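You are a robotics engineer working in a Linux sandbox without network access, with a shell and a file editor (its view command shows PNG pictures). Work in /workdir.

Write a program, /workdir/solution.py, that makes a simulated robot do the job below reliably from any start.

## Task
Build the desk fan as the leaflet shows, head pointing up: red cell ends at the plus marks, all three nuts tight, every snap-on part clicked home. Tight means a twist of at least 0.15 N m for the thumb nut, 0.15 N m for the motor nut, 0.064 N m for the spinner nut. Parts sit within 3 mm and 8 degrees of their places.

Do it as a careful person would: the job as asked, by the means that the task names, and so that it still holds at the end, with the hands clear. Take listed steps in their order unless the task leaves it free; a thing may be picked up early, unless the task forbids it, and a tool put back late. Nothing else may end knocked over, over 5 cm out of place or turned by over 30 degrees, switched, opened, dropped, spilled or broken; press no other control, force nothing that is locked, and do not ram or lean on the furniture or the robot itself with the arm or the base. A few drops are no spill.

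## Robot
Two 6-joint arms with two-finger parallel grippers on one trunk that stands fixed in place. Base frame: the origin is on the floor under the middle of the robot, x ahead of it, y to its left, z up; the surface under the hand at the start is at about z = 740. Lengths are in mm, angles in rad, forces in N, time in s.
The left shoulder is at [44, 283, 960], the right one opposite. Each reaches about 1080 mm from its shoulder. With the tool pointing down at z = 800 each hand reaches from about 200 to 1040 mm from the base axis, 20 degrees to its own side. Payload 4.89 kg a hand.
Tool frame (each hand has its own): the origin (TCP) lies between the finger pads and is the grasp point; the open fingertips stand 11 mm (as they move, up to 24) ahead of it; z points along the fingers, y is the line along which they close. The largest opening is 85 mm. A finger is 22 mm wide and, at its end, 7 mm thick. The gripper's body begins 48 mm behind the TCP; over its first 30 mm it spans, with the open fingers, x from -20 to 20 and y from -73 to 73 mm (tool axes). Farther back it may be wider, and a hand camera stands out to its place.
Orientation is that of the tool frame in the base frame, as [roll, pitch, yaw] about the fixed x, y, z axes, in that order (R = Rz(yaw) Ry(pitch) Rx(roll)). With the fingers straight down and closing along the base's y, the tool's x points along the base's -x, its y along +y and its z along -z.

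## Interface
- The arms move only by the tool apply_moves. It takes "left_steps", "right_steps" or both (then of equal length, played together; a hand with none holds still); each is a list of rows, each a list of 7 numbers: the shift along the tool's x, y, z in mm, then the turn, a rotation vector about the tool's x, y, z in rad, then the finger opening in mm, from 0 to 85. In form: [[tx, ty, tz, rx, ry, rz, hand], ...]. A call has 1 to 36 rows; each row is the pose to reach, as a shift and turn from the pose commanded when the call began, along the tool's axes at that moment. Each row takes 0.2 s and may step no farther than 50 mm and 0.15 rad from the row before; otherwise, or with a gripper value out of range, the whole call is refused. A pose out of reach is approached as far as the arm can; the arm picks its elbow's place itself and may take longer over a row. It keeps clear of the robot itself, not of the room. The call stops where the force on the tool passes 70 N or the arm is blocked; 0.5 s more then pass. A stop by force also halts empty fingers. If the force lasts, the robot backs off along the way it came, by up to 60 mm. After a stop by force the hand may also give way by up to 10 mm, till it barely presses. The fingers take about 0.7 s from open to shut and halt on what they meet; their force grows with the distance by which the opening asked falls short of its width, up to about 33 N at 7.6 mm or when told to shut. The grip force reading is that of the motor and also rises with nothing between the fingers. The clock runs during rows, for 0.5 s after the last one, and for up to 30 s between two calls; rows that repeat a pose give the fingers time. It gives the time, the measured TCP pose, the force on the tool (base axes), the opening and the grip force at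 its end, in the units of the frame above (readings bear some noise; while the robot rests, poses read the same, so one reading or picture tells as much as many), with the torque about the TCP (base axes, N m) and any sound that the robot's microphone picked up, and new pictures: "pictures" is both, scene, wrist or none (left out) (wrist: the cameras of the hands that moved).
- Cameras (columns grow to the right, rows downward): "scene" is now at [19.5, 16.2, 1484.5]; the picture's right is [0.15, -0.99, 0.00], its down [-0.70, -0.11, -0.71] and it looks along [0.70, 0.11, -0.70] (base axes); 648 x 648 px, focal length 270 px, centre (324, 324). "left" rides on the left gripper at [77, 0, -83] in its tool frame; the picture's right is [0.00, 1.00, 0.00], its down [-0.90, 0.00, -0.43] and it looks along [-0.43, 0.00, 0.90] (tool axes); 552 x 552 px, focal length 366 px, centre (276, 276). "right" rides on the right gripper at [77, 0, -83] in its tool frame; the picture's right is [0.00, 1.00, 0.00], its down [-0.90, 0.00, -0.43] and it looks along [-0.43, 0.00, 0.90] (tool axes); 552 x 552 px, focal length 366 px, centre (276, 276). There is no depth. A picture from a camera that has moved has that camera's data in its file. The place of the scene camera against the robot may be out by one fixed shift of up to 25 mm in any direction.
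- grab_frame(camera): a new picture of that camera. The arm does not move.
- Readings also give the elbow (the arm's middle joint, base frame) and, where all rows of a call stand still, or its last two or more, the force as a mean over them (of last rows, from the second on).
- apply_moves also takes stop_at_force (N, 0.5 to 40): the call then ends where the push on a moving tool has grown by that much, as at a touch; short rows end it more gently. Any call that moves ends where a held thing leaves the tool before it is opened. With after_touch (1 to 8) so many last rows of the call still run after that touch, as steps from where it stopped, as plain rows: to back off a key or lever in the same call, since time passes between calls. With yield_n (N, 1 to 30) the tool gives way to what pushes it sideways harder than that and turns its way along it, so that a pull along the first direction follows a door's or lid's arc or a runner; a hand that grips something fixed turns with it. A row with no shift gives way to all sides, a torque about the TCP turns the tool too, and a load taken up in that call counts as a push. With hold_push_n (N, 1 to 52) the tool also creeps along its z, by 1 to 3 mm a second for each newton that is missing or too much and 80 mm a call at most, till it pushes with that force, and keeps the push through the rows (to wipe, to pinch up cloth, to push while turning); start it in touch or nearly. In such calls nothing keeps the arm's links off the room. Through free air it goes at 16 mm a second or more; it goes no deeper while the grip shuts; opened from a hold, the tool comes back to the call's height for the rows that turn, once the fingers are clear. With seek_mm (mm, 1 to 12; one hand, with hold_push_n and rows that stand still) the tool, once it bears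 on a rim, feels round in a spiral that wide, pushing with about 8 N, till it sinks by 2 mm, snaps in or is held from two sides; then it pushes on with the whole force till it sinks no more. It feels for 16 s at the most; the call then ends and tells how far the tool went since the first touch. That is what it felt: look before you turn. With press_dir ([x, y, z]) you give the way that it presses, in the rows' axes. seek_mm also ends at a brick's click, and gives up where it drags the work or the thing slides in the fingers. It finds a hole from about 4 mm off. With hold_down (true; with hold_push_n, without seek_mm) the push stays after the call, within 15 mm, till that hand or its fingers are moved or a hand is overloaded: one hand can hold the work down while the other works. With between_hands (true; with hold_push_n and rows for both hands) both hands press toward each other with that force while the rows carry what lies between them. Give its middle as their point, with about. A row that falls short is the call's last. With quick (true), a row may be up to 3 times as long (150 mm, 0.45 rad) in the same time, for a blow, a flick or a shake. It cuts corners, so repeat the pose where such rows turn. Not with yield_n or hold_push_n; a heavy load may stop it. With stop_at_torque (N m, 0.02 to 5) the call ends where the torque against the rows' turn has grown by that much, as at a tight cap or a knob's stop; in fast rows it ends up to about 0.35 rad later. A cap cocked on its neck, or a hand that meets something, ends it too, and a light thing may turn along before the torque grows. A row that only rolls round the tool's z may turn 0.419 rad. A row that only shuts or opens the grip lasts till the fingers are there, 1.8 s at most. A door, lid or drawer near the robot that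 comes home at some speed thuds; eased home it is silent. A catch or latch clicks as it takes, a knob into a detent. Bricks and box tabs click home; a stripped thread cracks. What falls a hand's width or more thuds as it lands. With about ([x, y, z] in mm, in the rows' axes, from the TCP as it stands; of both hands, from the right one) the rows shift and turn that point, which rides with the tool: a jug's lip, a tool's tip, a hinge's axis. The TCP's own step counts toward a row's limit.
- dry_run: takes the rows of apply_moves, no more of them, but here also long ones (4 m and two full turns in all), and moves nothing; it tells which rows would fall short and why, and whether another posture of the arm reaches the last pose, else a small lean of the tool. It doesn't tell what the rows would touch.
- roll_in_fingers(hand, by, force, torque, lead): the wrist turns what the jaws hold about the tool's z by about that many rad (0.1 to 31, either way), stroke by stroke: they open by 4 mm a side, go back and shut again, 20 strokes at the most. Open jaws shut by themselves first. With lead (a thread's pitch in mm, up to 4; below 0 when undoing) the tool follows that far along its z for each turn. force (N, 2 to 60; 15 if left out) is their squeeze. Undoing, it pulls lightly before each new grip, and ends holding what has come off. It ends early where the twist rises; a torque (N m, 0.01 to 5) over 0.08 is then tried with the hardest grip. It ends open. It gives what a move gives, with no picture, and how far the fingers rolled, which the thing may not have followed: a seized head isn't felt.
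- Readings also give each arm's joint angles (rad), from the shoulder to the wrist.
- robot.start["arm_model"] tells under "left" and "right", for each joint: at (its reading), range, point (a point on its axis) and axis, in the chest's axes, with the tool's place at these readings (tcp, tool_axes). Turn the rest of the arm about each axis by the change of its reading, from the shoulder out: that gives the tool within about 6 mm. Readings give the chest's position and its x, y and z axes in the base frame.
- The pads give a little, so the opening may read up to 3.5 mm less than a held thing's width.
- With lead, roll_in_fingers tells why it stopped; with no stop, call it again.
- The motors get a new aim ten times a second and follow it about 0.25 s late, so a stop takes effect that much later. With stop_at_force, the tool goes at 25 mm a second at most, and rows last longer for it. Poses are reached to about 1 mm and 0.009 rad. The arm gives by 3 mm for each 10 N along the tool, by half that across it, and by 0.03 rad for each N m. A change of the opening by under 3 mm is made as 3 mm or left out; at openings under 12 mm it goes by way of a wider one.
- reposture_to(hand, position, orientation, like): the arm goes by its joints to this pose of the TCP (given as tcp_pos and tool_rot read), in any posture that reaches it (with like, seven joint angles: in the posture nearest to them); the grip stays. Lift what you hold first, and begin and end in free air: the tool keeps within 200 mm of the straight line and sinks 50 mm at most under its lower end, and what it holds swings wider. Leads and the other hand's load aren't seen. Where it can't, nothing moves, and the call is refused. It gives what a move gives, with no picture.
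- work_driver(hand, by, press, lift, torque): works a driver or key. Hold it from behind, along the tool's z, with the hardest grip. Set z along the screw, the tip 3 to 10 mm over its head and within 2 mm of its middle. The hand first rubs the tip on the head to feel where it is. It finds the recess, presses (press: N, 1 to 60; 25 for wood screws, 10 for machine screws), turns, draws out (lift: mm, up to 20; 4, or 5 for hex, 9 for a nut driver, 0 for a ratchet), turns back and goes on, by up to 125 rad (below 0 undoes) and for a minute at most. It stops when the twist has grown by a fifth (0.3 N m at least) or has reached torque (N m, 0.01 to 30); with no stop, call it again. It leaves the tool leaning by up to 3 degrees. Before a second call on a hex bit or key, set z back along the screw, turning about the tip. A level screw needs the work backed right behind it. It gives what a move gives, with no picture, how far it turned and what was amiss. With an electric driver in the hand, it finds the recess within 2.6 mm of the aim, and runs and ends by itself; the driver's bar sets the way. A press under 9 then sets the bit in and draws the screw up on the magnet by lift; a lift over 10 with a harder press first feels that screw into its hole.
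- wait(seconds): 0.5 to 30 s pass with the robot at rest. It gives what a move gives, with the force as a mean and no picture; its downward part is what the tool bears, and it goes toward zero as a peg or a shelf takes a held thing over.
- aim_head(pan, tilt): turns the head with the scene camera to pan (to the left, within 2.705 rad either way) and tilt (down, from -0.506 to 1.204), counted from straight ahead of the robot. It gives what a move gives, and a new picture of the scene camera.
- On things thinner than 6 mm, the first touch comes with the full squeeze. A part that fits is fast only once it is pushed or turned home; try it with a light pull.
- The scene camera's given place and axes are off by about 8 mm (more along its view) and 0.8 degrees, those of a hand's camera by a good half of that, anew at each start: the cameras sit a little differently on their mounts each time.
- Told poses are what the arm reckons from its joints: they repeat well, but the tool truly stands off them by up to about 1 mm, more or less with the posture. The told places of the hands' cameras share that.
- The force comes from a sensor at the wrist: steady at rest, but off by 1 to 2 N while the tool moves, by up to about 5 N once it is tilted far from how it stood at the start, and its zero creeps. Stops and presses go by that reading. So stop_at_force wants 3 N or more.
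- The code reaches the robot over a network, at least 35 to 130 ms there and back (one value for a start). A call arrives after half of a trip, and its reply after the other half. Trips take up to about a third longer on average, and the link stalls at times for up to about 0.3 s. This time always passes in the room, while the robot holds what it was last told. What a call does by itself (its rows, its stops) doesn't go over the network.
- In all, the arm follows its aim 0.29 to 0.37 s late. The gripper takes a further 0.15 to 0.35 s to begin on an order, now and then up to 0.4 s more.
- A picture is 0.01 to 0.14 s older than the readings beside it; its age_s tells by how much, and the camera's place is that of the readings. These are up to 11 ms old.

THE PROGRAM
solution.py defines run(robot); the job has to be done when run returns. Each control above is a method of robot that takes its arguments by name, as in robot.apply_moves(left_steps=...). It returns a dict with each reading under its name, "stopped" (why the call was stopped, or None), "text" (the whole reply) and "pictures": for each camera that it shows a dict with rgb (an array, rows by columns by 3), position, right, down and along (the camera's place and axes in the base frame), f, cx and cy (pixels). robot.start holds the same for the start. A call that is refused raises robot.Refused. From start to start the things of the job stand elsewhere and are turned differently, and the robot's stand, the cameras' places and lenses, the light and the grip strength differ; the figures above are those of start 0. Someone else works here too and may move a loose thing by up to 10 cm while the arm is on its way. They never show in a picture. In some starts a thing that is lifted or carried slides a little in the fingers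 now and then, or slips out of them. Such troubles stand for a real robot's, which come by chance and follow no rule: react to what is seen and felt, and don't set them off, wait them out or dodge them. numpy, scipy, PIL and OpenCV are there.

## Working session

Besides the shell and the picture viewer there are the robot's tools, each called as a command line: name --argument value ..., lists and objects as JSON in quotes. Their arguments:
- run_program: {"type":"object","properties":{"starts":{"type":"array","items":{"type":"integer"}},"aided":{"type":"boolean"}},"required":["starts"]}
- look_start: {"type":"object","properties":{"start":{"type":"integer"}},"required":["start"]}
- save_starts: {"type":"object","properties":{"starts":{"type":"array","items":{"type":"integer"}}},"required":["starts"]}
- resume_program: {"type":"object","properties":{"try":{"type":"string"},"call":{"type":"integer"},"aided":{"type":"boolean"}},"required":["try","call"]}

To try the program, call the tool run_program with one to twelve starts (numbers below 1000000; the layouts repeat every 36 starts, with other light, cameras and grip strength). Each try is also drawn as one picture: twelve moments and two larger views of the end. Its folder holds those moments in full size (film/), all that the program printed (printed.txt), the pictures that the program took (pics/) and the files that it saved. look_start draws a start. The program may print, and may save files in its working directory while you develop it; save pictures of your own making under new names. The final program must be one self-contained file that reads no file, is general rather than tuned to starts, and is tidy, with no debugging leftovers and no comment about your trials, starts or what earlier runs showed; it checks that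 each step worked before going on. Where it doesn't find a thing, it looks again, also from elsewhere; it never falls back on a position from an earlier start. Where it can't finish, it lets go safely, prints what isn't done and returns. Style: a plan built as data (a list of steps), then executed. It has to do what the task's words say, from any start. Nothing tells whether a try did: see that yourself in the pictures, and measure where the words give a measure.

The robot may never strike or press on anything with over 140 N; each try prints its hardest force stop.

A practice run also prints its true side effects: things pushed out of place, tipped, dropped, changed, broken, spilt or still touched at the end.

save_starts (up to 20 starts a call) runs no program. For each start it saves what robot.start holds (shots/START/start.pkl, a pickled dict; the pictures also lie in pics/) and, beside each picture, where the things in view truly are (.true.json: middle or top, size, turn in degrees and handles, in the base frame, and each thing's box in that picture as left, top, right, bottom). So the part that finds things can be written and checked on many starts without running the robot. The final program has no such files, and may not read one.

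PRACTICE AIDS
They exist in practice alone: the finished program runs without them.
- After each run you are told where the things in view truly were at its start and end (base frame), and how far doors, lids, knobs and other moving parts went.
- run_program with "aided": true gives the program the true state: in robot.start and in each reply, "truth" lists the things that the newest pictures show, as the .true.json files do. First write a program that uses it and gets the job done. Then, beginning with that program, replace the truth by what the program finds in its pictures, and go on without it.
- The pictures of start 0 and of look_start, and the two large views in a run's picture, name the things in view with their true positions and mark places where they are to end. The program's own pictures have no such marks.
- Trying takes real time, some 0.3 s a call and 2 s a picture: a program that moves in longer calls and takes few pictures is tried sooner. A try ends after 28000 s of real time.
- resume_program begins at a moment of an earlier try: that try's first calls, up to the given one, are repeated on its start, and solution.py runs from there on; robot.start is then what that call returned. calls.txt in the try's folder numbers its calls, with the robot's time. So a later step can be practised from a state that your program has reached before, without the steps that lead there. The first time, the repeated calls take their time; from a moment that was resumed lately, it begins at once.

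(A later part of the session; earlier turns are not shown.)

```bash
cd /workdir && sed -n 1,330p src/h_job.py
```

```text
# --------------------------------------------------------------------------- looking

TABLE_CORNERS = (390, -640), (1220, 820)
SURVEYS = ((0.0, 0.0, 0.5), (0.7, 0.5, 0.35), (-0.7, -0.4, 0.25))   # the tool's yaw, its shift, the merit that will do
ROLLS = (-1.4, 0.0, 1.4)


class Eyes:
    """Carries the hands' cameras about and keeps the bench true to what they see."""

    def __init__(self, bench):
        self.bench, self.fan_views = bench, {}      # views of the fan as it now is, by arm

    def park(self, arm):
        if arm.out:
            arm.run_through(self.bench.route(arm, arm.home))

    def go(self, arm, goal):
        self.park(self.bench.other(arm))
        arm.run_through(self.bench.route(arm, goal))

    def views_from(self, arm, poses):
        arm.asked, views = 85.0, []
        self.park(self.bench.other(arm))
        for pose in poses:
            self.go(arm, self.bench.clear_over(arm, pose))
            views.append(arm.view())
        return views

    def look_down(self, arm, place, height, rolls=ROLLS):
        """Views of a place from above, with the wrist rolled differently."""
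        middle = arm.facing((*place[:2], height))
        rolls = sorted(rolls, reverse=bool(arm.posture(arm.pose).roll < 0))
        return self.views_from(arm, [middle @ turned(z=roll) for roll in rolls])

    def refit(self, thing, views, span=3.0, height=0.5, tilt=0.003, turn=0.0):
        """Fits the thing within the span of where it is thought to be; gives the fit and its merit."""
        kind, blockers, shifts = thing.kind, self.bench.around(thing), ladder(span, 0.8)
        turns = about_z(ladder(max(3 / kind.radius, turn), 1 / kind.radius) if kind.period else [0])
        poses = pose_grid(thing.pose, shifts, shifts, ladder(height, 1.0) if height > 1 else [0], turns)
        fit = search(kind.shape, poses, views, kind.leeway(5, height, tilt), blockers, 2, thing.pose)
        return fit, merit_of(kind, fit, views, blockers)

    def take_stock(self, views, things, corners):
        """Checks that these things are where they were, and looks for all that are missing between the corners."""
        for thing in (thing for thing in things if thing.kind is not LEAFLET):
            near = nearest_views(views, thing.pose, thing.kind)
            leeway = (2.0, 0.03) if thing.askew else (1.0, 0.003)
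            fit, thing.merit = self.refit(thing, near, 3, *leeway) if near else (None, 0)
            note('stock', thing, fit, thing.merit)  # DEV
            if thing.merit > 0.3:
                thing.pose = fit.pose
            elif near and fit.count > 40:
                self.bench.things.remove(thing)
        chart = Chart(views, *corners)
        if self.bench.missing():
            self.bench.things += find_things(chart, self.bench.missing(), self.bench.standing())
            note('missing', [k.name for k in self.bench.missing()])  # DEV
        for base in self.bench.loose(BASE):
            base.pose, base.fitted = levelled(base.pose), True
        return chart

    def survey(self, wanted):
        """Looks over the whole table, again from elsewhere while things of the wanted kinds are missing."""
        for yaw, shift, bar in SURVEYS:
            views = []
            for arm, ys in zip(self.bench.arms, ((130, 390, 650), (-110, -370))):
                stations = [(x, y) for k, y in enumerate(ys) for x in (520, 690, 860)[::(-1) ** k]]
                views += self.views_from(arm, [upright(x - 60 * abs(shift), y + 200 * shift, 990, yaw) @ DOWN
                                               for x, y in stations])
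            keep_views('survey', views)  # DEV
            self.bench.map_table(self.take_stock(views, self.bench.loose(), TABLE_CORNERS))
            for kind in self.bench.missing():
                if kind in wanted and kind.grips and self.bench.fan():
                    self.bench.things.append(Thing(kind, upright(0, 0, TABLE_Z), lost=True))
                    self.track_down(self.bench.things[-1], views, math.inf, bar)
            if not set(wanted) & set(self.bench.missing()):
                return

    def look_at(self, arm, thing):
        """Finds the thing and its neighbours anew from close by; gives the views."""
        place = thing.centre[:2]
        views = self.look_down(arm, place, max(thing.top + 65, TABLE_Z + 105), (-1.2, 1.2))
        keep_views('at_' + thing.kind.name, views)  # DEV
        near = [t for t in self.bench.loose() if math.dist(t.centre[:2], place) < t.kind.radius + thing.kind.radius + 45]
        self.take_stock(views, near, (place - 150, place + 150))
        if thing not in self.bench.things:
            raise Trouble(f"the {thing.kind.name} is no longer where it was")
        if thing.merit < 0.45 and not thing.askew:
            self.make_out(thing, views)
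            thing.lost = thing.merit < 0.3
            if thing.lost or thing.askew:
                raise Trouble(f"the {thing.kind.name} does not look as it should")
        if thing.kind.period == TURN and not thing.askew:
            thing.pose = best_turn(thing.kind, Fit(thing.pose, 0, 0, None), views, self.bench.around(thing)).pose
        return views

    def fit_fan(self, views, span, but=None):
        """Fits the fan as a whole, shifted within the span and, if that looks clearly better, turned."""
        fan, pose, blockers = self.bench.whole_fan(but)
        leeway, shifts, yaws = [1, 1, 0.3, 0, 0, 0.01], ladder(span, 1.0), ladder(math.pi / 2, 0.012)
        moved = search(fan, pose_grid(pose, shifts, shifts), views, leeway, blockers, 2, pose)
        scores = edge_scores(fan.telling, pose_grid(moved.pose, turns=about_z(yaws)), views, blockers)
        spun = search(fan, pose_grid(moved.pose @ turned(z=yaws[scores.argmax()]), ladder(2, 1), ladder(2, 1)), views,
                      leeway, blockers, 1)
        shares = [fit.share + share_at(fan.telling, fit.pose, views, blockers) for fit in (moved, spun)]
        note('fan', self.bench.fitted(BASE), moved, 'spun', spun, np.round(shares, 2))  # DEV
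        return spun if shares[1] > shares[0] + 0.08 else moved

    def look_at_fan(self, arm, but=None):
        """Finds the fan anew, as this arm sees it, going by all its parts but one; gives the views."""
        for height, span in ((70, 4), (150, 110), (70, 4)):
            if arm not in self.fan_views:
                self.fan_views.clear()
                views = self.look_down(arm, self.bench.fitted(BASE).position, self.bench.top(self.bench.fan()) + height)
                keep_views('fan', views)  # DEV
                fit = self.fit_fan(views, span, but)
                if fit.share > 0.35:
                    self.bench.shift_fan(fit.pose)
                    self.fan_views = {arm: views} if span < 10 else {}
        if arm not in self.fan_views:
            raise Trouble("the fan is not to be seen")
        return self.fan_views[arm]

    def glance_at_fan(self, view):
        """Follows the fan by what one view shows of it past the load."""
        fan, pose, blockers = self.bench.whole_fan()
        fit = refine(fan, pose, [view], [0.4, 0.4, 0.2, 0, 0, 0.004], blockers)
        note('seat', self.bench.fitted(BASE), fit)  # DEV
        if fit.count > 60:
            if fit.share < 0.5:
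                fit = max(fit, self.fit_fan([view], 4), key=lambda f: f.share - 0.1 * (f is not fit))
            if fit.share < 0.25:
                raise Trouble("the fan is no longer where it was")
            if fit.share > 0.45:
                self.bench.shift_fan(fit.pose)

    def steady(self, thing, views, place):
        """Fits a part of the fan closely, given that it is level and near this place."""
        leeway = [0.7, 0.7, 0.4, 0, 0, 0.015 * bool(thing.kind.period)]
        fit = refine(thing.kind.shape, levelled(thing.pose), views, leeway, self.bench.around(thing), (2, 1.5, 1.5), place)
        note('steady', thing.kind.name, delta(place, fit))  # DEV
        thing.pose = levelled(fit.pose)

    def true_up(self, arm):
        """Finds how the camera sits on the hand, by looking at one large thing from several sides."""
        things = [thing for thing in self.bench.things if thing.kind in (BASE, MOTOR_GUARD, DOMED_GUARD)]
        thing = min(things, key=lambda t: math.dist(t.position[:2], arm.shoulder[:2]) - 150 * (t.kind is BASE))
        middle = arm.facing(thing.position + 125 * UP)
        views = self.views_from(arm, [middle @ frame(shift) @ turned(z=roll) for shift, roll in (
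            ((0, 0, 0), -1.4), ((0, 60, 0), 0), ((40, 0, -65), 0), ((0, -60, 0), 0), ((0, 0, 0), 1.4))])
        keep_views('true_up', views)  # DEV
        poses = [self.refit(thing, [view], 7, 3, 0.01)[0].pose for view in views]
        correction, fit = camera_from_turns(views, thing.kind.shape, poses)
        note('camera', arm.name, thing, fit, correction[:3, 3], 1e3 * rotvec(correction), 'was', arm.correction[:3, 3], 1e3 * rotvec(arm.correction))  # DEV
        if fit.share < 0.6:
            self.look_at_fan(arm) if thing.fitted else self.look_at(arm, thing)
            raise Trouble(f"the views of the {thing.kind.name} do not agree")
        arm.correction, thing.pose = correction, levelled(fit.pose)

    def hunt(self, thing, views, span):
        others = [other for other in self.bench.standing() if other is not thing]
        return Hunt(thing.kind, views, others, self.bench.places).finds(thing.pose, span)

    def make_out(self, thing, views):
        """Finds which way up the thing lies, near its pose, in these close views."""
        thing.merit, thing.pose = self.hunt(thing, views, 14 + 0.3 * thing.kind.radius)[0]
        thing.askew = not thing.stands
        note('made out', thing, thing.merit, thing.askew, truly_seated(thing, thing.pose))  # DEV
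        if thing.stands:
            thing.pose = settle(thing.kind, thing.pose, views, self.bench.around(thing), 3)[0].pose

    def look_over(self, place, height):
        """Views of a place by the nearer arm, rather by one that is out already."""
        arm = min(self.bench.arms, key=lambda arm: math.dist(arm.shoulder[:2], place) - 150 * arm.out)
        return self.look_down(arm, place, height)

    def look_closely(self, thing):
        views = self.look_over(thing.centre[:2], max(thing.top + 75, TABLE_Z + 105))
        keep_views('close_' + thing.kind.name, views)  # DEV
        self.make_out(thing, views)

    def track_down(self, thing, views, span, bar):
        """Looks closely at the likeliest places of a lost thing; it counts as missing if none is good enough."""
        finds, sightings = self.hunt(thing, views, span), []
        note('finds', *(f'{m:.2f}' + P(p) for m, p in finds[:4]))  # DEV
        self.bench.things.remove(thing)
        for merit, pose in finds:
            guess = Thing(thing.kind, pose, askew=True)
            if (merit > max(0.2, 0.7 * finds[0][0]) and len(sightings) < 3
                    and all(math.dist(guess.centre, seen.centre) > 14 + 0.3 * thing.kind.radius for seen in sightings)):
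                self.bench.things.append(guess)
                self.look_closely(guess)
                self.bench.things.remove(guess)
                sightings.append(guess)
        self.bench.things += sorted((seen for seen in sightings if seen.merit > bar), key=lambda seen: seen.merit)[-1:]

    def look_again(self, thing):
        """Looks around the place where a thing fell, and all over the table if it is not there."""
        place, missing = thing.centre[:2], self.bench.missing().count(thing.kind)
        views = self.look_over(place, max(TABLE_Z + 210, self.bench.top(self.bench.fan()) + 90))
        keep_views('lost_' + thing.kind.name, views)  # DEV
        self.take_stock(views, [t for t in self.bench.loose() if math.dist(t.centre[:2], place) < 200],
                        (place - 220, place + 220))
        self.track_down(thing, views, 220, 0.38)
        if self.bench.missing().count(thing.kind) > missing:
            self.survey([thing.kind])

    def look_at_grip(self, arm):
        """Finds how the fingers have closed on the thing, and notes how it looks between them."""
        view, kind = arm.view().from_tool(), arm.load.kind
        keep_views('grip_' + kind.name, [view], arm)  # DEV
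        blockers = [(shape, inv(arm.pose) @ pose) for shape, pose in self.bench.around(arm.load)]
        leeway = [0.6, 0.3, 0.4, 0.005, 0.005, 0.02 * bool(kind.period)]
        fit, arm.trace = refine(kind.shape, arm.grip, [view], leeway, blockers, (3, 2, 1.5, 1.5)), kind.shape
        note('grip', kind.name, delta(arm.grip, fit), truly(arm, fit.pose))  # DEV
        if fit.share > 0.4 and fit.count > 0.7 * len(visible_edges(view, kind.shape, fit.pose, ())[0]):
            arm.grip, arm.trace = fit.pose, traced(kind.shape, fit.pose, view, blockers)

    def look_at_load(self, arm):
        """Finds how the load sits in the fingers by now; gives the view."""
        view, kind = arm.view(), arm.load.kind
        keep_views('load_' + kind.name, [view], arm)  # DEV
        fit, slid = held_fits(kind, arm.trace, arm.grip, view.from_tool(), -arm.pose[2, :3])
        note('load', kind.name, delta(arm.grip, fit), '| wide', delta(arm.grip, slid), truly(arm, arm.grip))  # DEV
        if slid.share > max(fit.share + 0.08, 0.5):
            print(f"The {kind.name} has slid in the fingers.")
            fit = slid
        if fit.share > 0.5:
            arm.grip = fit.pose
        view.riders[1] = kind.shape, arm.grip
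        return view


def held_fits(kind, shape, grip, view, down):
    """Fits a load as it was held, and as it may have slid down, turned or tipped between the fingers."""
    leeway, pads = [0.3, 0.4, 1.0, 0.003, 0.005, 0.01 * bool(kind.period)], frame((0, 0, tip_of(view.opening) - 4))
    turns = [a * down for a in ladder(0.14 * bool(kind.period), 0.8 / kind.radius)]
    turns += [(0, a, 0) for a in ladder(0.09, 0.015) if kind.radius > 30]
    poses = np.array([frame(by * down) @ pads @ turned(*turn) @ inv(pads) @ grip
                      for by in np.arange(0, 6.1, 0.6) for turn in turns])
    return (refine(shape, grip, [view], leeway, reaches=(3, 2, 1.5, 1.5)),
            search(shape, poses, [view], leeway, expected=grip))


# --------------------------------------------------------------------------- handling

WIND = 2.65     # how far the wrist rolls to either side when it turns a nut


@dataclass(eq=False)
class Seat:
    """Where a part belongs on another."""
    kind: Kind
    parent: Kind
    pose: np.ndarray        # in the parent's frame
    entry: float            # the height over it at which the part begins to engage
    slack: float = 0.0      # the height over it at which the part may rest till it is pushed or turned home
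    twist: float = 0.0      # that makes a nut tight

    @property
    def leans(self):
        return (0,) if self.twist else LEANS

    def places(self, bench):
        yaws = np.arange(0, TURN - 0.1, self.kind.period) if self.kind.period else ANY_YAW
        return [levelled(bench.fitted(self.parent).pose) @ self.pose @ turned(z=yaw) for yaw in yaws]


class Job:
    """The skills that the steps of the plan call for."""

    def __init__(self, robot):
        self.link = Link(robot)
        self.arms = [Arm(self.link, name) for name in HANDS]
        self.bench = Bench(self.arms)
        self.eyes = Eyes(self.bench)
        self.seated = {}        # the thing on each seat
        self.silence = {}       # for each kind, the clicks heard before the first such part came to the fan

    def find_parts(self):
        for arm in self.arms:
            arm.correction = camera_from_pads(arm.view())[0]
        self.eyes.survey([kind for kind in KINDS if kind is not LEAFLET])
        if not self.bench.fan():
            raise Trouble("the base is not to be seen")

    def true_up(self, hand):
        self.eyes.true_up(self.arms[HANDS.index(hand)])

    def grasp(self, choice):
        arm, thing, name = choice.arm, choice.thing, choice.thing.kind.name
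        goal = thing.pose @ choice.hold
        cost, arm.asked = self.bench.taking(arm, goal, choice.width, thing)
        if cost == math.inf:
            raise Trouble(f"there is no room to take the {name} that way")
        near = shifted(goal, (12 + 40 * abs(goal[2, 1])) * unit(UP - goal[2, 1] * goal[:3, 1]))
        self.eyes.go(arm, self.bench.clear_over(arm, near, self.bench.top(self.bench.loose() + [thing]) + 10))
        if arm.descend(near) or arm.follow(arm.path(arm.pose, goal, 2.0), stop_at_force=4.0):
            raise Trouble(f"the fingers met something on their way to the {name}")
        arm.move(goal)
        off = (inv(arm.pose) @ goal)[:3, 3] * [1, 0, 1]
        width = arm.fingers(0)
        note('gripped', width, 'off', off, 'open', cost, forces(arm))  # DEV
        if not -3.5 < width - choice.width < 1.5:
            raise Trouble(f"the fingers did not close on the {name}")
        arm.load, arm.width, arm.grip = thing, width, shifted(inv(choice.hold), off)

    def take(self, choice):
        note('take', choice.arm.name, choice.thing, f'cost {choice.cost:.1f} taking {choice.taking:.1f} lean {math.degrees(tilt_of(choice.hold @ DOWN)):.0f} w {choice.width}')  # DEV
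        self.eyes.look_at(choice.arm, choice.thing)
        self.grasp(choice)
        self.eyes.look_at_grip(choice.arm)
        choice.arm.rise(40)

    def carry(self, arm, place, above):
        """Brings the load over the place, and carefully down to this height over it."""
        goal = place @ inv(arm.grip)
        others = self.bench.loose() + (self.bench.fan() if place[2, 3] > TABLE_Z + 3 else [])
        self.eyes.go(arm, self.bench.clear_over(arm, raised(goal, above), self.bench.top(others) + 10))
        if arm.descend(raised(goal, above)):
            raise Trouble(f"the {arm.load.kind.name} met something on its way down")

    def let_go(self, arm):
        thing, arm.load = arm.load, None
        thing.pose = arm.pose @ arm.grip
        arm.fingers(self.bench.leaving(arm, arm.pose, arm.width, thing)[1])
        arm.rise(35)
```

```bash
cd /workdir && sed -n 330,620p src/h_job.py
```

```text
        arm.rise(35)

    def set_down(self, arm, place):
        self.carry(arm, place, 14)
        self.eyes.look_at_load(arm)
        arm.descend(raised(place, -4) @ inv(arm.grip), 1.5, 4.0)
        thing = arm.load
        self.let_go(arm)
        note('set down', thing)  # DEV
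        if not thing.askew:
            thing.pose = upright(*thing.position[:2], TABLE_Z, yaw_of(thing.pose))

    def move_nearer(self, thing, places, leans, choice):
        """Sets the thing down where it can be taken more easily than by that choice; tells whether it did."""
        first, then = self.bench.detour(thing, places, leans)
        if not first or (choice and max(first.taking, then.taking) > choice.taking - 2):
            return False
        self.take(first)
        self.set_down(first.arm, first.place)
        return True

    def make_way(self, *seats):
        """Rehearses these seats, and fetches the parts that the growing fan would put out of easy reach."""
        twins = {copy.copy(thing): thing for thing in self.bench.things}
        later, awkward = Bench(self.arms, twins), []
        for seat in seats:
            if not later.loose(seat.kind):
                break
            places = seat.places(later)
            choice = later.choose(later.loose(seat.kind), places, seat.leans)
            twin = choice.thing if choice else later.loose(seat.kind)[0]
            if not choice or choice.taking > 6:
                awkward.append((twins[twin], places, seat.leans, choice))
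            twin.pose, twin.fitted = places[0], True
        for case in awkward:
            self.move_nearer(*case)

    def fetch(self, seat):
        """Takes a part for the seat; gives the arm that holds it and its place in the parent's frame."""
        if not self.bench.loose(seat.kind):
            self.eyes.survey([seat.kind])
        things, places = [thing for thing in self.bench.loose(seat.kind) if not thing.askew], seat.places(self.bench)
        if not things:
            raise Trouble(f"no {seat.kind.name} is seen standing ready")
        things = [thing for thing in things if self.bench.on_fan(thing)] or things
        choice = self.bench.choose(things, places, seat.leans)
        if not choice or choice.taking > 6:
            if any(self.move_nearer(thing, places, seat.leans, choice) for thing in ([choice.thing] if choice else things)):
                choice = self.bench.choose(things, places, seat.leans)
        if not choice:
            things[0].askew = True
            raise Trouble(f"no hand can take the {seat.kind.name}")
        parent = self.bench.fitted(seat.parent)
        local = inv(parent.pose) @ choice.place
        self.eyes.steady(parent, self.eyes.look_at_fan(choice.arm), parent.pose)
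        self.take(choice)
        return choice.arm, local

    def bring(self, seat):
        """Brings a part onto its seat and keeps hold of it; gives the arm and the tool's pose with the part home."""
        arm, local = self.fetch(seat)
        parent = self.bench.fitted(seat.parent)
        self.eyes.fan_views.clear()
        self.silence.setdefault(seat.kind, self.link.clicks)
        for _ in range(2):
            self.carry(arm, parent.pose @ local, seat.entry + 9)
            self.eyes.glance_at_fan(self.eyes.look_at_load(arm))
            goal = parent.pose @ local @ inv(arm.grip)
            arm.move(raised(goal, seat.entry + 4))
            arm.descend(raised(goal, -2), 1.0, 3.5)
            note('touch', (arm.pose - goal)[:3, 3], forces(arm))  # DEV
            for radius in (0, 0.8, 1.5, 2.3):
                if arm.pose[2, 3] - goal[2, 3] > seat.slack + 1.5:
                    arm.wiggle(5, radius) if radius else arm.press(5)
                    note('wiggle', radius, (arm.pose - goal)[:3, 3], forces(arm))  # DEV
            if arm.pose[2, 3] - goal[2, 3] < seat.slack + 1.8:
                return arm, goal
            print(f"The {seat.kind.name} does not go in yet.")
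            arm.rise(seat.entry + 10)
        raise Trouble(f"the {seat.kind.name} does not go in")

    def clicks(self, kind):
        return self.link.clicks - self.silence[kind]

    def occupy(self, seat, thing):
        thing.fitted, self.seated[seat] = True, thing

    def check(self, seat):
        """Sees that the part sits on its seat; if it does not and is still free, it counts as loose again."""
        arm = next(iter(self.eyes.fan_views), None) or max(self.arms, key=lambda arm: gap(arm.pose, arm.home)[0])
        thing = self.seated[seat]
        views = self.eyes.look_at_fan(arm, thing)
        place = min(seat.places(self.bench), key=lambda place: gap(place, thing.pose)[1])
        slack, fits = 0 if thing.fast else seat.slack, []
        for pose in (thing.pose, raised(place, slack / 2)):
            thing.pose = pose
            fits.append(self.eyes.refit(thing, views, 2.5, 3.0, 0.05, 0.1))
        fit, merit = max(fits, key=lambda pair: pair[1])
        off = inv(place) @ fit.pose
        note('check', thing.kind.name, off, fit.share, fit.count, merit, truly_seated(thing, fit.pose))  # DEV
        sits = (merit > 0.3 and math.hypot(*off[:2, 3]) < 2.2 and off[2, 3] < slack + 2.2 and tilt_of(off) < 0.1
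                and (abs(yaw_of(off)) < 0.1 or not seat.kind.period))
        if sits:
            thing.pose = fit.pose
            self.eyes.steady(thing, views, raised(place, np.clip(off[2, 3], 0, slack)))
        elif thing.fast:
            print(f"The {seat.kind.name} is fast, but does not look as it should.")
        else:
            del self.seated[seat]
            thing.pose, thing.fitted, thing.lost, thing.askew = fit.pose, False, merit <= 0.3, tilt_of(off) > 0.1
            raise Trouble(f"the {seat.kind.name} does not sit on its seat")

    def lay(self, seat):
        if seat not in self.seated:
            arm = self.bring(seat)[0]
            self.occupy(seat, arm.load)
            self.let_go(arm)
        self.check(seat)

    def snap(self, seat):
        if seat not in self.seated:
            arm, goal = self.bring(seat)
            for force in (12, 20, 27, 34):
                if not self.clicks(seat.kind):
                    arm.press(force)
                    note('press', force, (arm.pose - goal)[:3, 3], forces(arm))  # DEV
            if self.clicks(seat.kind):
                self.occupy(seat, arm.load)
                arm.load.fast = True
            arm.press(1.5)
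            if seat not in self.seated:
                raise Trouble(f"the {seat.kind.name} does not click home")
            self.let_go(arm)
        self.check(seat)

    def regrip(self, arm, lowest, roll):
        """Opens the fingers, rolls the wrist back and takes hold again; gives the twist that the free hand reads."""
        pose, nut, arm.load = arm.pose, arm.load, None
        arm.fingers(arm.width + 9)
        arm.move(raised(pose, max(0, lowest - pose[2, 3])))
        arm.roll(arm.posture(arm.pose).roll - roll, 0.41)
        readings = [arm.stand() or arm.twist for _ in range(3 if roll < WIND else 0)]
        arm.fingers(0)
        arm.load = nut
        return np.mean(readings) if readings else 0.0

    def take_again(self, seat):
        """Takes hold of a nut that is on its thread; gives the arm and the tool's pose with the nut home."""
        nut = self.seated[seat]
        self.check(seat)
        choice = self.bench.choose([nut], [nut.pose], seat.leans)
        if not choice:
            raise Trouble(f"no hand can take the {seat.kind.name}")
        self.grasp(choice)
        self.eyes.fan_views.clear()
        return choice.arm, raised(choice.arm.pose, seat.places(self.bench)[0][2, 3] - nut.pose[2, 3])

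    def screw(self, seat):
        if seat not in self.seated or not self.seated[seat].fast:
            arm, goal = self.take_again(seat) if seat in self.seated else self.bring(seat)
            self.occupy(seat, arm.load)
            for stroke in range(14):
                arm.press(5, 4)
                stopped = arm.roll(arm.posture(arm.pose).roll + WIND, 0.15, hold_push_n=5, stop_at_torque=0.09)
                note('stroke', stroke, round(arm.posture(arm.pose).roll, 2), (arm.pose - goal)[:3, 3], forces(arm))  # DEV
                zero = self.regrip(arm, goal[2, 3], 1.5 if stopped else WIND)
                if stopped and self.tighten(arm, 1.5 * seat.twist + 0.03, zero):
                    break
            else:
                raise Trouble(f"the {seat.kind.name} does not get tight")
            arm.load.fast = True
            self.let_go(arm)
        self.check(seat)

    def tighten(self, arm, aim, zero):
        """Turns on in small steps, pushing the fan onto the table; tells whether the nut took the twist aimed at."""
        arm.press(16)
        twists = [0.0]
        while twists[-1] < aim and len(twists) < (30 if max(twists) > 0.07 else 12):
            step = np.clip(0.5 * (aim - twists[-1]), 0.03, 0.1)
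            arm.send([[0, 0, 0, 0, 0, step]] * 4, hold_push_n=16)
            twists.append(arm.twist - zero)
        note('twists', np.round(twists, 2).tolist(), 'zero', zero, forces(arm))  # DEV
        arm.press(2, 4)
        return twists[-1] >= aim or np.mean(twists[-8:]) > 0.75 * aim

    def press_home(self, *seats):
        """Pushes two parts on opposite sides of the fan home with both hands, so that it does not tip."""
        if self.clicks(seats[0].kind) < 2:
            for seat in seats:
                self.lay(seat)
            self.press_both(seats)
        if self.clicks(seats[0].kind) < 2:
            raise Trouble(f"a {seats[0].kind.name} does not click home")
        for seat in seats:
            self.seated[seat].fast = True
            self.check(seat)

    def mend(self, *seats):
        """Pushes these parts home again if they were heard to pop off."""
        if self.link.pops:
            self.silence[seats[0].kind], self.link.pops = self.link.clicks - max(2 - self.link.pops, 0), 0
        self.press_home(*seats)

    def press_both(self, seats):
        pair = self.bench.presses([self.seated[seat] for seat in seats])
        self.eyes.fan_views.clear()
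        for arm in sorted(self.arms, key=lambda arm: -gap(arm.pose, arm.home)[0]):
            self.eyes.park(arm)
        for aside in (110, 0):
            for arm, thing, pose in pair:
                note('presser', arm.name, pose, arms_apart(*(a.balls(p) for a, _, p in pair)))  # DEV
                arm.asked = 0.0
                arm.run_through(self.bench.route(arm, shifted(pose, (0, arm.side * aside, 20))))
        for arm, thing, pose in pair:
            arm.descend(raised(pose, -5), 1.0, 3.5)
            note('touch', (arm.pose - pose)[:3, 3], forces(arm))  # DEV
        reached = []
        for force in (7, 14, 20, 26, 32):
            if self.clicks(seats[0].kind) < 2:
                reached.append(force)
                for arm, thing, pose in pair:
                    arm.press(force)
                    note('press', force, arm.name, (arm.pose - pose)[:3, 3], forces(arm))  # DEV
        for force in [*reached[-2::-1], 1.5]:
            for arm in self.arms:
                arm.press(force, 4)
        for arm in self.arms:
            arm.rise(25)
        for arm in self.arms:
            arm.run_through(self.bench.route(arm, shifted(arm.pose, (0, arm.side * 110, 0))))

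    def put_away(self, arm):
        """Sets the load down on a spare place or, failing that, on whatever lies under it."""
        thing = arm.load
        rest = thing.kind.shape.resting(thing.pose) if thing.askew else np.eye(4)
        places = sorted((place @ rest for place in self.bench.spare_places(thing, [arm])),
                        key=lambda place: self.bench.leaving(arm, place @ inv(arm.grip), arm.width, thing)[0])
        for place in places[::5]:
            with reporting():
                if arm.load:
                    self.set_down(arm, place)
        if arm.load:
            arm.descend(frame((*arm.pose[:2, 3], TABLE_Z), arm.pose[:3, :3]))
            self.let_go(arm)
            thing.lost = True

    def free_hands(self):
        """What the hands hold is set down, and they rise clear."""
        self.eyes.fan_views.clear()
        for arm in self.arms:
            if arm.load and not arm.load.fitted:
                self.put_away(arm)
            elif arm.load:
                self.let_go(arm)
            elif arm.out:
                if arm.asked == 0 and arm.opening > 2:
                    arm.fingers(arm.opening + 8)
                arm.rise(35)

    def stand_up(self, thing):
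        """Sets a thing that lies askew upright on the table, or a stage nearer to that."""
        choice = self.bench.righting(thing)
        if not choice:
            thing.lost = True
            raise Trouble(f"no hand can pick up the {thing.kind.name}")
        if math.dist(thing.centre[:2], self.bench.fitted(BASE).position[:2]) < 170 + thing.kind.radius:
            self.eyes.look_at_fan(choice.arm)
            self.eyes.fan_views.clear()
        self.take(choice)
        self.set_down(choice.arm, choice.place)
        self.eyes.look_closely(thing)
        thing.lost = thing.merit < 0.38

    def recover(self):
        """Frees the hands, finds what fell and stands it up again."""
        for _ in range(9):
            with reporting():
                self.free_hands()
                astray = sorted((t for t in self.bench.things if t.lost or t.askew), key=lambda t: (not t.lost, -t.top))
                if not astray:
                    return
                (self.eyes.look_again if astray[0].lost else self.stand_up)(astray[0])
        self.free_hands()
```

```bash
cd /workdir && cat src/g_room.py src/f_hunt.py
```

```text
# --------------------------------------------------------------------------- room to move, and ways to take hold

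FINGERTIPS = Grip(0, 0)
SLANT = 1.1     # how far the tool may lean to right a thing
ATTITUDES = ((0, 0), (0.25, 3), (-0.25, 3), (math.pi / 2, 14), (-math.pi / 2, 14), (math.pi, 28))   # tilts, their costs


def crowding(clearance):
    return 8 / (clearance + 1.2) - 0.6 if clearance > -0.6 else math.inf


def arms_apart(a, b):
    """The room between two sets of balls."""
    return (np.linalg.norm(a[0][:, None] - b[0], axis=2) - a[1][:, None] - b[1]).min()


@dataclass
class Choice:
    """Which arm holds a thing how, and where it sets it down."""
    cost: float
    taking: float           # the part of the cost that comes of where the thing lies
    arm: Arm
    thing: Thing
    width: float
    hold: np.ndarray        # the tool's pose in the thing's frame
    place: np.ndarray


class Bench:
    """The things on the table, and the room that they leave."""

    def __init__(self, arms, things=()):
        self.arms, self.things = arms, list(things)
        self.places, self.inland = np.zeros((0, 2)), np.zeros(0)    # places on the table, and how far from its edge

    def map_table(self, chart):
        inland = ndimage.distance_transform_edt(np.pad(chart.bench, 1))[1:-1:4, 1:-1:4] * chart.STEP
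        self.places, self.inland = chart.low + 4 * chart.STEP * np.argwhere(inland)[:, ::-1], inland[inland > 0]

    def other(self, arm):
        return self.arms[arm is self.arms[0]]

    def standing(self):
        return [thing for thing in self.things if not thing.lost and all(thing is not arm.load for arm in self.arms)]

    def fan(self):
        return [thing for thing in self.things if thing.fitted]

    def loose(self, kind=None):
        return [thing for thing in self.standing() if not thing.fitted and kind in (None, thing.kind)]

    def fitted(self, kind):
        return next(thing for thing in self.fan() if thing.kind is kind)

    def whole_fan(self, but=None):
        """The fan as one shape, its pose, and the solids that may hide some of it."""
        base, parts = self.fitted(BASE), [thing for thing in self.fan() if thing is not but]
        others = [t for t in self.standing() if t not in parts and gap(t.pose, base.pose)[0] < t.kind.radius + 160]
        return Group((t.kind.shape, inv(base.pose) @ t.pose) for t in parts), base.pose, [t.solid for t in others]

    def shift_fan(self, pose):
        change = levelled(pose) @ inv(self.fitted(BASE).pose)
        for thing in self.fan():
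            thing.pose = levelled(change @ thing.pose)

    def on_fan(self, thing):
        return math.dist(thing.position[:2], self.fitted(BASE).position[:2]) < 100 and thing.position[2] > TABLE_Z + 3

    def missing(self):
        return [kind for kind in KINDS for _ in range(kind.count - sum(t.kind is kind for t in self.things))]

    def around(self, thing):
        """The solids that may hide some of the thing."""
        return [other.solid for other in self.standing() if other is not thing
                and math.dist(other.position[:2], thing.position[:2]) < other.kind.radius + thing.kind.radius + 90]

    def top(self, things):
        return max([thing.top for thing in things if thing.kind is not LEAFLET] + [TABLE_Z])

    def clearance(self, shape, pose, but=None, enough=12.0):
        """How far the shape at this pose is from the things, up to what is enough."""
        (low, high), back, best = shape.extent, inv(pose), enough
        middle, size = apply(pose, (low + high) / 2), np.linalg.norm(high - low) / 2 + enough
        for thing in self.standing():
            if thing is not but and math.dist(thing.position[:2], middle[:2]) < size + thing.reach:
                points = apply(back @ thing.pose, thing.kind.shape.draped if thing.fitted else thing.kind.shape.cloud)
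                points = points[((points > low - best) & (points < high + best)).all(1)]
                best = min(best, shape.distance(points).min(initial=best))
        return best

    def arm_clearance(self, arm, pose, other_pose):
        """How far the arm is from the other arm, and its limbs from the table and the things."""
        balls = arm.balls(pose)
        centres, radii = (part[:-len(HAND_BALLS)] for part in balls)
        low = (centres[:, 2] - radii).min()
        tall = [thing for thing in self.standing() if thing.top > low - 15 or thing.kind is LEAFLET]
        return min([arms_apart(balls, self.other(arm).balls(other_pose)), low - TABLE_Z]
                   + [(thing.distance(centres) - radii).min() for thing in tall])

    def clear(self, arm, pose, margin):
        """Whether the arm, with its fingers as they are or will be and with its load, has room at this pose."""
        return (all(self.clearance(shape, pose @ local, None, margin) >= margin for shape, local in arm.solids())
                and self.arm_clearance(arm, pose, self.other(arm).pose) >= margin - 15)

    def clear_over(self, arm, pose, floor=TABLE_Z):
        """The lowest pose over this one at which the hand has room and is above the floor with its load."""
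        lowest = min(shape.lowest(pose @ local) for shape, local in arm.solids())
        for by in max(0, floor - lowest) + np.arange(0, 200, 8):
            if self.clear(arm, arm.within_reach(raised(pose, by)), 12):
                return raised(pose, by)
        raise Trouble(f"the {arm.name} hand has no room")

    def route(self, arm, goal):
        """The lowest way up, across and down on which the hand and its load keep clear of everything."""
        start, floor = arm.pose, self.top(self.loose()) + 10
        low = max(self.clear_over(arm, pose, floor)[2, 3] for pose in (start, goal))
        for margin, height, bulge in product((11, 4), np.arange(low, max(low + 1, 1070), 16), (0, 120)):
            a, b = (arm.within_reach(raised(pose, height - pose[2, 3])) for pose in (start, goal))
            if all(self.clear(arm, pose, margin) for pose in arm.path(a, b, 15, bulge)):
                up, down = arm.column(start, start[2, 3], height, 30), arm.column(goal, height, goal[2, 3], 30)
                return up + up[-1:] + arm.path(a, b, 45, bulge) + [b for _ in down[:1]] + down
        raise Trouble(f"the {arm.name} arm has no clear way")

    def ease(self, arm, pose, width, spreads, but):
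        """The cost of taking hold or letting go at this pose, and the best opening for it."""
        strain = arm.strain(pose)
        if strain == math.inf or self.arm_clearance(arm, pose, self.other(arm).home) < 10:
            return math.inf, width + spreads[-1]
        strain += crowding(self.clearance(hand_shapes(round(width))[0], pose, but)) / 2
        best = math.inf, width + spreads[-1]
        for spread in spreads:
            if strain + 14 / spread < best[0]:
                cost = sum(crowding(self.clearance(shape, pose, but)) for shape in hand_shapes(round(width + spread)))
                best = min(best, (strain + cost + 14 / spread, width + spread))
        return best

    def taking(self, arm, pose, width, thing):
        return self.ease(arm, pose, width, (15, 10, 6), thing)

    def leaving(self, arm, pose, width, thing):
        return self.ease(arm, pose, width, (11, 7, 4), thing)

    def easiest(self, ways):
        """The best choice among these ways, each with its own cost, an arm, a thing, a width, a hold and places."""
        best, limit, known = None, math.inf, {}
        bounds = [own + arm.strain(thing.pose @ hold) for own, arm, thing, _, hold, _ in ways]
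        for k in np.argsort(bounds, kind="stable"):
            own, arm, thing, width, hold, places = ways[k]
            if bounds[k] + 2.3 >= limit:
                break
            taking = own + self.taking(arm, thing.pose @ hold, width, thing)[0]
            if taking + 1.3 < limit and self.holds_clear(thing.kind, width, hold):
                for place in places:
                    key = arm, thing, width, (np.round(place @ hold, 2) + 0.0).tobytes()
                    if key not in known:
                        known[key] = self.leaving(arm, place @ hold, width, thing)[0]
                    if taking + known[key] < limit:
                        limit = taking + known[key]
                        best = Choice(limit, taking, arm, thing, width, hold, place)
        return best

    def choose(self, things, places, leans=LEANS, fitting=True):
        """The easiest way to bring one of the things to one of the places, if there is one."""
        return self.easiest([(5 * abs(lean) + 0.1 * (abs(offset) - min(map(abs, grip.offsets))),
                              arm, thing, grip.width, grip.pose(yaw, offset, lean), places)
                             for arm, thing in product(self.arms, things)
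                             for grip in thing.kind.grips if grip.fitting or not fitting
                             for yaw, offset, lean in product(grip.yaws, grip.offsets, leans)])

    def righting(self, thing):
        """The easiest way to set a thing that lies askew upright on a spare place or, failing that, on its side."""
        kind, ways, spare = thing.kind, [], {arm: self.spare_places(thing, [arm]) for arm in self.arms}
        level = math.atan2(thing.pose[2, 1], thing.pose[2, 0])

        def slant(pose, width):
            clear = all(shape.lowest(pose) > TABLE_Z + room for shape, room in zip(hand_shapes(round(width)), (0.7, 4)))
            return tilt_of(pose @ DOWN) if clear else math.inf

        for grip in kind.grips + kind.rescues:
            for yaw, lean in product(np.add(grip.yaws, level * (grip.yaws is ANY_YAW)), np.arange(40) * TURN / 40):
                tool = thing.pose @ grip.pinch(yaw, 0, lean)
                if tilt_of(tool @ DOWN) > SLANT or abs(tool[2, 1]) > 0.55:
                    continue
                rests = [(kind.shape.resting(turned(z=yaw) @ turned(y=tilt) @ turned(z=-yaw)), cost)
                         for tilt, cost in ATTITUDES if abs(tilt) < 1 or kind.radius < 40]
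                for offset, side, (depth, own) in product(grip.offsets, (0, 6, -6), ((8, 0), (4, 0.5), (2, 3))):
                    hold = grip.pinch(yaw, offset, lean, side, depth)
                    first = slant(thing.pose @ hold, grip.width)
                    own += 3 * first ** 2 + 8 * abs(tool[2, 1]) + 0.1 * abs(side) + 0.1 * abs(offset)
                    for rest, cost in rests * (first < SLANT):
                        then = slant(raised(rest @ hold, TABLE_Z), grip.width)
                        if then < SLANT:
                            ways += [(own + cost + 3 * then ** 2, arm, thing, grip.width, hold, spare[arm] @ rest)
                                     for arm in self.arms if spare[arm]]
                            break
        return self.easiest(ways)

    @staticmethod
    def holds_clear(kind, width, hold):
        """Whether only the pads' faces meet the thing in this hold."""
        points = apply(inv(hold), kind.shape.cloud)
        return all(shape.distance(points).min() > room for spread in (0, 15)
                   for shape, room in zip(hand_shapes(round(width + spread)), (-0.7, 0.8)))

    def spare_places(self, thing, arms):
        """Poses on free stretches of the table, well within the arms' reach, at which the thing could be set down."""
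        points = [t.cloud[::3, :2] for t in self.standing() if t is not thing]
        beside_fan = np.linalg.norm(self.places - self.fitted(BASE).position[:2], axis=1) - 115
        room = np.min([cKDTree(np.vstack(points)).query(self.places)[0], self.inland + 10, beside_fan], axis=0)
        room, way = room - thing.kind.radius, np.linalg.norm(self.places - thing.position[:2], axis=1)
        merit = np.minimum(room, 55) - 0.02 * way
        for arm in arms:
            reach = np.linalg.norm(self.places - arm.shoulder[:2], axis=1)
            merit -= 0.5 * np.maximum(np.maximum(reach - 810, 450 - reach), 0)
        merit[room < 8] = -math.inf
        poses = []
        while len(poses) < 16 and merit.max(initial=-math.inf) > -math.inf:
            spot = self.places[merit.argmax()]
            merit[np.linalg.norm(self.places - spot, axis=1) < 100] = -math.inf
            poses += [upright(*spot, TABLE_Z, yaw_of(thing.pose) + yaw) for yaw in ANY_YAW[::3]]
        return poses

    def detour(self, thing, places, leans):
        """The easiest way to a spare place from which the thing can be brought to one of the places, with both costs."""
        ways = []
        for arms in (self.arms[:1], self.arms[1:], self.arms):
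            first = self.choose([thing], self.spare_places(thing, arms), fitting=False)
            if first:
                moved = Thing(thing.kind, first.place)
                then = Bench(self.arms, [moved] + [t for t in self.things if t is not thing]).choose([moved], places, leans)
                ways += [(first, then)] * bool(then)
        return min(ways, key=lambda way: way[0].cost + way[1].cost, default=(None, None))

    def presses(self, things):
        """For each arm one of the two things, and the pose in which its shut fingertips push it down."""
        options = {(arm, thing): [] for arm, thing in product(self.arms, things)}
        for (arm, thing), yaw, lean in product(options, ANY_YAW, (0.17, 0.35, 0.52)):
            pose = raised(levelled(thing.pose), thing.kind.height) @ FINGERTIPS.pose(yaw, 6.5, lean)
            cost = 5 * lean + arm.strain(pose)
            if cost < math.inf and self.arm_clearance(arm, pose, self.other(arm).home) > 10:
                cost += sum(crowding(self.clearance(shape, pose, thing)) for shape in hand_shapes(0))
                options[arm, thing].append((cost, arm.balls(pose), (arm, thing, pose)))
        pairs = [(a[0] + b[0] + 20 * crowding(min(arms_apart(a[1], b[1]), 60)), a[2], b[2])
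                 for order in (things, things[::-1]) for a, b in product(*(options[k] for k in zip(self.arms, order)))]
        cost, *pair = min(pairs, key=lambda p: p[0], default=(math.inf,))
        if cost == math.inf:
            raise Trouble("the hands have no room to push side by side")
        return pair


# --------------------------------------------------------------------------- finding a thing that fell

DICE = np.random.default_rng(0)
SQUARE = Rotation.from_rotvec(math.pi / 2 * np.array([(0, 0, 0), (0, 0, 0), (2, 0, 0), (1, 0, 0), (-1, 0, 0),
                                                      (0, 1, 0), (0, -1, 0)])).as_matrix()


def random_turns(spreads):
    return Rotation.from_rotvec(DICE.normal(size=(len(spreads), 3)) * spreads).as_matrix()


def tolerant(maps, slack):
    """Edge maps that forgive a miss of so many pixels and count for less in clutter."""
    if slack:
        disc = cv2.getStructuringElement(cv2.MORPH_ELLIPSE, (2 * slack + 1,) * 2)
        maps = [cv2.GaussianBlur(cv2.dilate(m, disc), (0, 0), 0.6 * slack) for m in maps]
    return np.array([cv2.addWeighted(m, 1, cv2.blur(m, (41, 41)), -0.6, 0) for m in maps])


class Hunt:
    """Looks for a thing that may lie any way up, on the table or on other things, by breeding guesses.

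    A guess is the pose of the thing's middle."""

    def __init__(self, kind, views, things, places):
        self.kind, self.views, self.things = kind, views, things
        cloud = DICE.permutation(kind.shape.cloud - kind.shape.middle).astype(np.float32)
        self.size = np.linalg.norm(cloud, axis=1).max()
        self.hull, self.flesh = DICE.permutation(kind.shape.hull - kind.shape.middle)[:120], 0.85 * cloud[:24]
        self.tree = cKDTree(np.vstack([thing.cloud for thing in things]))
        self.supports = np.vstack([np.c_[places, np.full(len(places), TABLE_Z)]]
                                  + [thing.cloud[::4] for thing in things if thing.kind is not LEAFLET])
        self.colours = [self.novelty(view) for view in views]

    def novelty(self, view):
        """Where the view shows the kind's colours, less so on known things of those colours."""
        hues = {self.kind.colour, *(colour for _, colour in self.kind.tells)} - {None, "dim"}
        share = np.minimum(sum(view.colours[hue] / np.float32(255) for hue in hues), 1)
        novel = share.copy()
        for thing in sorted(self.things, key=lambda thing: thing.top):
            outline = cv2.convexHull(np.rint(view.project(thing.cloud) / 2).astype(np.int32))
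            mask = cv2.fillConvexPoly(np.zeros(share.shape, np.uint8), outline, 1) > 0
            if mask.any():
                novel[mask] = share[mask] * (1 - 0.85 * share[mask].mean())
        return novel

    def in_pixels(self, view, length):
        return length * view.f / (view.eye[2] - TABLE_Z - 15)

    def scores(self, guesses, slack):
        """How well each guess agrees with the views' edges and colours; large things seldom turn over."""
        edges, colours, count = np.zeros((3, len(guesses)))
        for view, colour in zip(self.views, self.colours):
            seen = view.shows(guesses[:, :3, 3])
            if not seen.any():
                continue
            maps = tolerant(view.edge_maps, round(self.in_pixels(view, slack)))
            for some in np.array_split(np.flatnonzero(seen), seen.sum() // 3000 + 1):
                poses = (inv(view.pose) @ guesses[some]).astype(np.float32)
                x, y, z = -(poses[:, None, :3, 3] @ poses[:, :3, :3])[:, 0].T
                i, j = np.rint(np.arctan2([np.hypot(x, y), y], [z, x]) * 36 / TURN).astype(int)
                edges[some] += edge_clarity(view, maps, poses, *self.kind.shape.looks[:, i, j])
                flesh = self.flesh @ poses[:, :3, :3].transpose(0, 2, 1) + poses[:, None, :3, 3]
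                colours[some] += colour[view.cells(flesh, 2)].mean(1)
            count += seen
        likelihood = 1 + 0.3 * (self.size > 50) * guesses[:, 2, 2]
        return likelihood * edges / np.maximum(count, 1.5) * (0.25 + colours / np.maximum(count, 1))

    def rested(self, centres, turns):
        """Guesses that lie on the table, or above it where another thing may bear them."""
        guesses = np.tile(np.eye(4), (len(turns), 1, 1))
        guesses[:, :3, :3], guesses[:, :3, 3] = turns, centres
        lying = TABLE_Z - np.matmul(turns[:, 2], self.hull.T, dtype=np.float32).min(1)
        borne = self.tree.query(centres, distance_upper_bound=self.size + 2)[0] < math.inf
        guesses[:, 2, 3] = np.maximum(lying, borne * centres[:, 2])
        return guesses

    def first_guesses(self, pose, span, count=60000):
        """Guesses where the colour shows: some square to the table, some as the thing fell, some any way up."""
        away = np.linalg.norm((self.supports - apply(pose, self.kind.shape.middle))[:, :2], axis=1)
        odds = (away <= max(span, away.min())) * (1 + 8 * np.exp(-(away / 25) ** 2))
        spots = DICE.choice(self.supports, 4 * count, p=odds / odds.sum())
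        spots += DICE.normal(0, [5 + 0.2 * self.size] * 2 + [0.2 * self.size], spots.shape) + 0.45 * self.size * UP
        total, views = np.full((2, len(spots)), 1e-3)
        for view, colour in zip(self.views, self.colours):
            seen, blurred = view.shows(spots), cv2.GaussianBlur(colour, (0, 0), self.in_pixels(view, 0.15 * self.size))
            total += seen * blurred[view.cells(apply(inv(view.pose), spots), 2)]
            views += seen
        odds = (total / np.maximum(views, 1.5)) ** 4
        turns = Rotation.from_rotvec(DICE.uniform(0, TURN, (count, 1)) * UP).as_matrix() @ DICE.choice(SQUARE, count)
        turns[::6] = pose[:3, :3]
        return self.rested(DICE.choice(spots, count, p=odds / odds.sum()),
                           random_turns(DICE.choice([0.03, 0.2, 0.8], (count, 1))) @ turns)

    def best_of(self, guesses, scores, most):
        """The best guesses that differ from each other."""
        guesses = guesses[np.argsort(-scores)[:5000]]
        traits = np.c_[guesses[:, :3, 3] / self.size, 0.7 * guesses[:, :3, :3] @ self.kind.shape.laid[:3, 2]]
        if self.kind.period and self.kind is not CELL:
            traits = np.c_[traits, 0.4 * (guesses[:, :3, None, 0] * guesses[:, None, :3, 0]).reshape(-1, 9)]
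        alive, kept = np.ones(len(guesses), bool), []
        while alive.any() and len(kept) < most:
            kept.append(alive.argmax())
            alive[alive] = np.linalg.norm(traits[alive] - traits[kept[-1]], axis=1) > 0.3
        return guesses[kept]

    def judged(self, guess):
        """The merit of the guess and the thing's pose, once it is drawn onto the edges."""
        kind, shape = self.kind, self.kind.shape
        near = [t for t in self.things if math.dist(t.position[:2], guess[:2, 3]) < t.kind.radius + self.size + 70]
        views, blockers = nearest_views(self.views, guess, kind), [thing.solid for thing in near]
        if not views:
            return 0.0, guess
        fit = refine(shape, guess @ frame(-shape.middle), views, [3, 3, 3, 0.15, 0.15, 0.15], blockers, (3, 2, 1.5, 1.5))
        guess = fit.pose @ frame(shape.middle)
        points = np.vstack([apply(fit.pose, shape.cloud), apply(guess, self.flesh)])
        room = min([thing.distance(points).min() for thing in near] + [points[:, 2].min() - TABLE_Z])
        merit = math.sqrt(fit.share * self.scores(guess[None], 0.5)[0]) * (fit.count / 300) ** 0.2
        if kind.tells:
            merit *= 0.6 + 0.4 * mark_match(kind.tells, fit.pose, views, blockers + [(shape, fit.pose)])
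        return merit * (0.3 + 0.7 * ramp(abs(room), 9, 1.5)), belly_down(fit.pose) if kind is CELL else fit.pose

    def finds(self, pose, span):
        """Likely poses of the thing within the span of where it fell, with their merits, the best first."""
        guesses, slack = self.first_guesses(pose, span), min(0.1 * self.size, 4)
        scores = self.scores(guesses, slack)
        for lines in (800, 400, 200, 100, 60, 60, 60, 60, 40, 40):
            parents = np.repeat(self.best_of(guesses, scores, lines), 40, axis=0)
            steps = DICE.uniform(0.5, 3, (len(parents), 1)) * max(slack, 0.4)
            steps[::40] = 0
            guesses = self.rested(parents[:, :3, 3] + DICE.normal(0, steps * [0.6, 0.6, 1]),
                                  random_turns(steps / self.size) @ parents[:, :3, :3])
            scores = self.scores(guesses, slack).reshape(-1, 40)
            guesses, scores, slack = guesses[scores.argmax(1) + 40 * np.arange(len(scores))], scores.max(1), 0.77 * slack
        return sorted(map(self.judged, self.best_of(guesses, scores, 12)), key=lambda find: -find[0])
```

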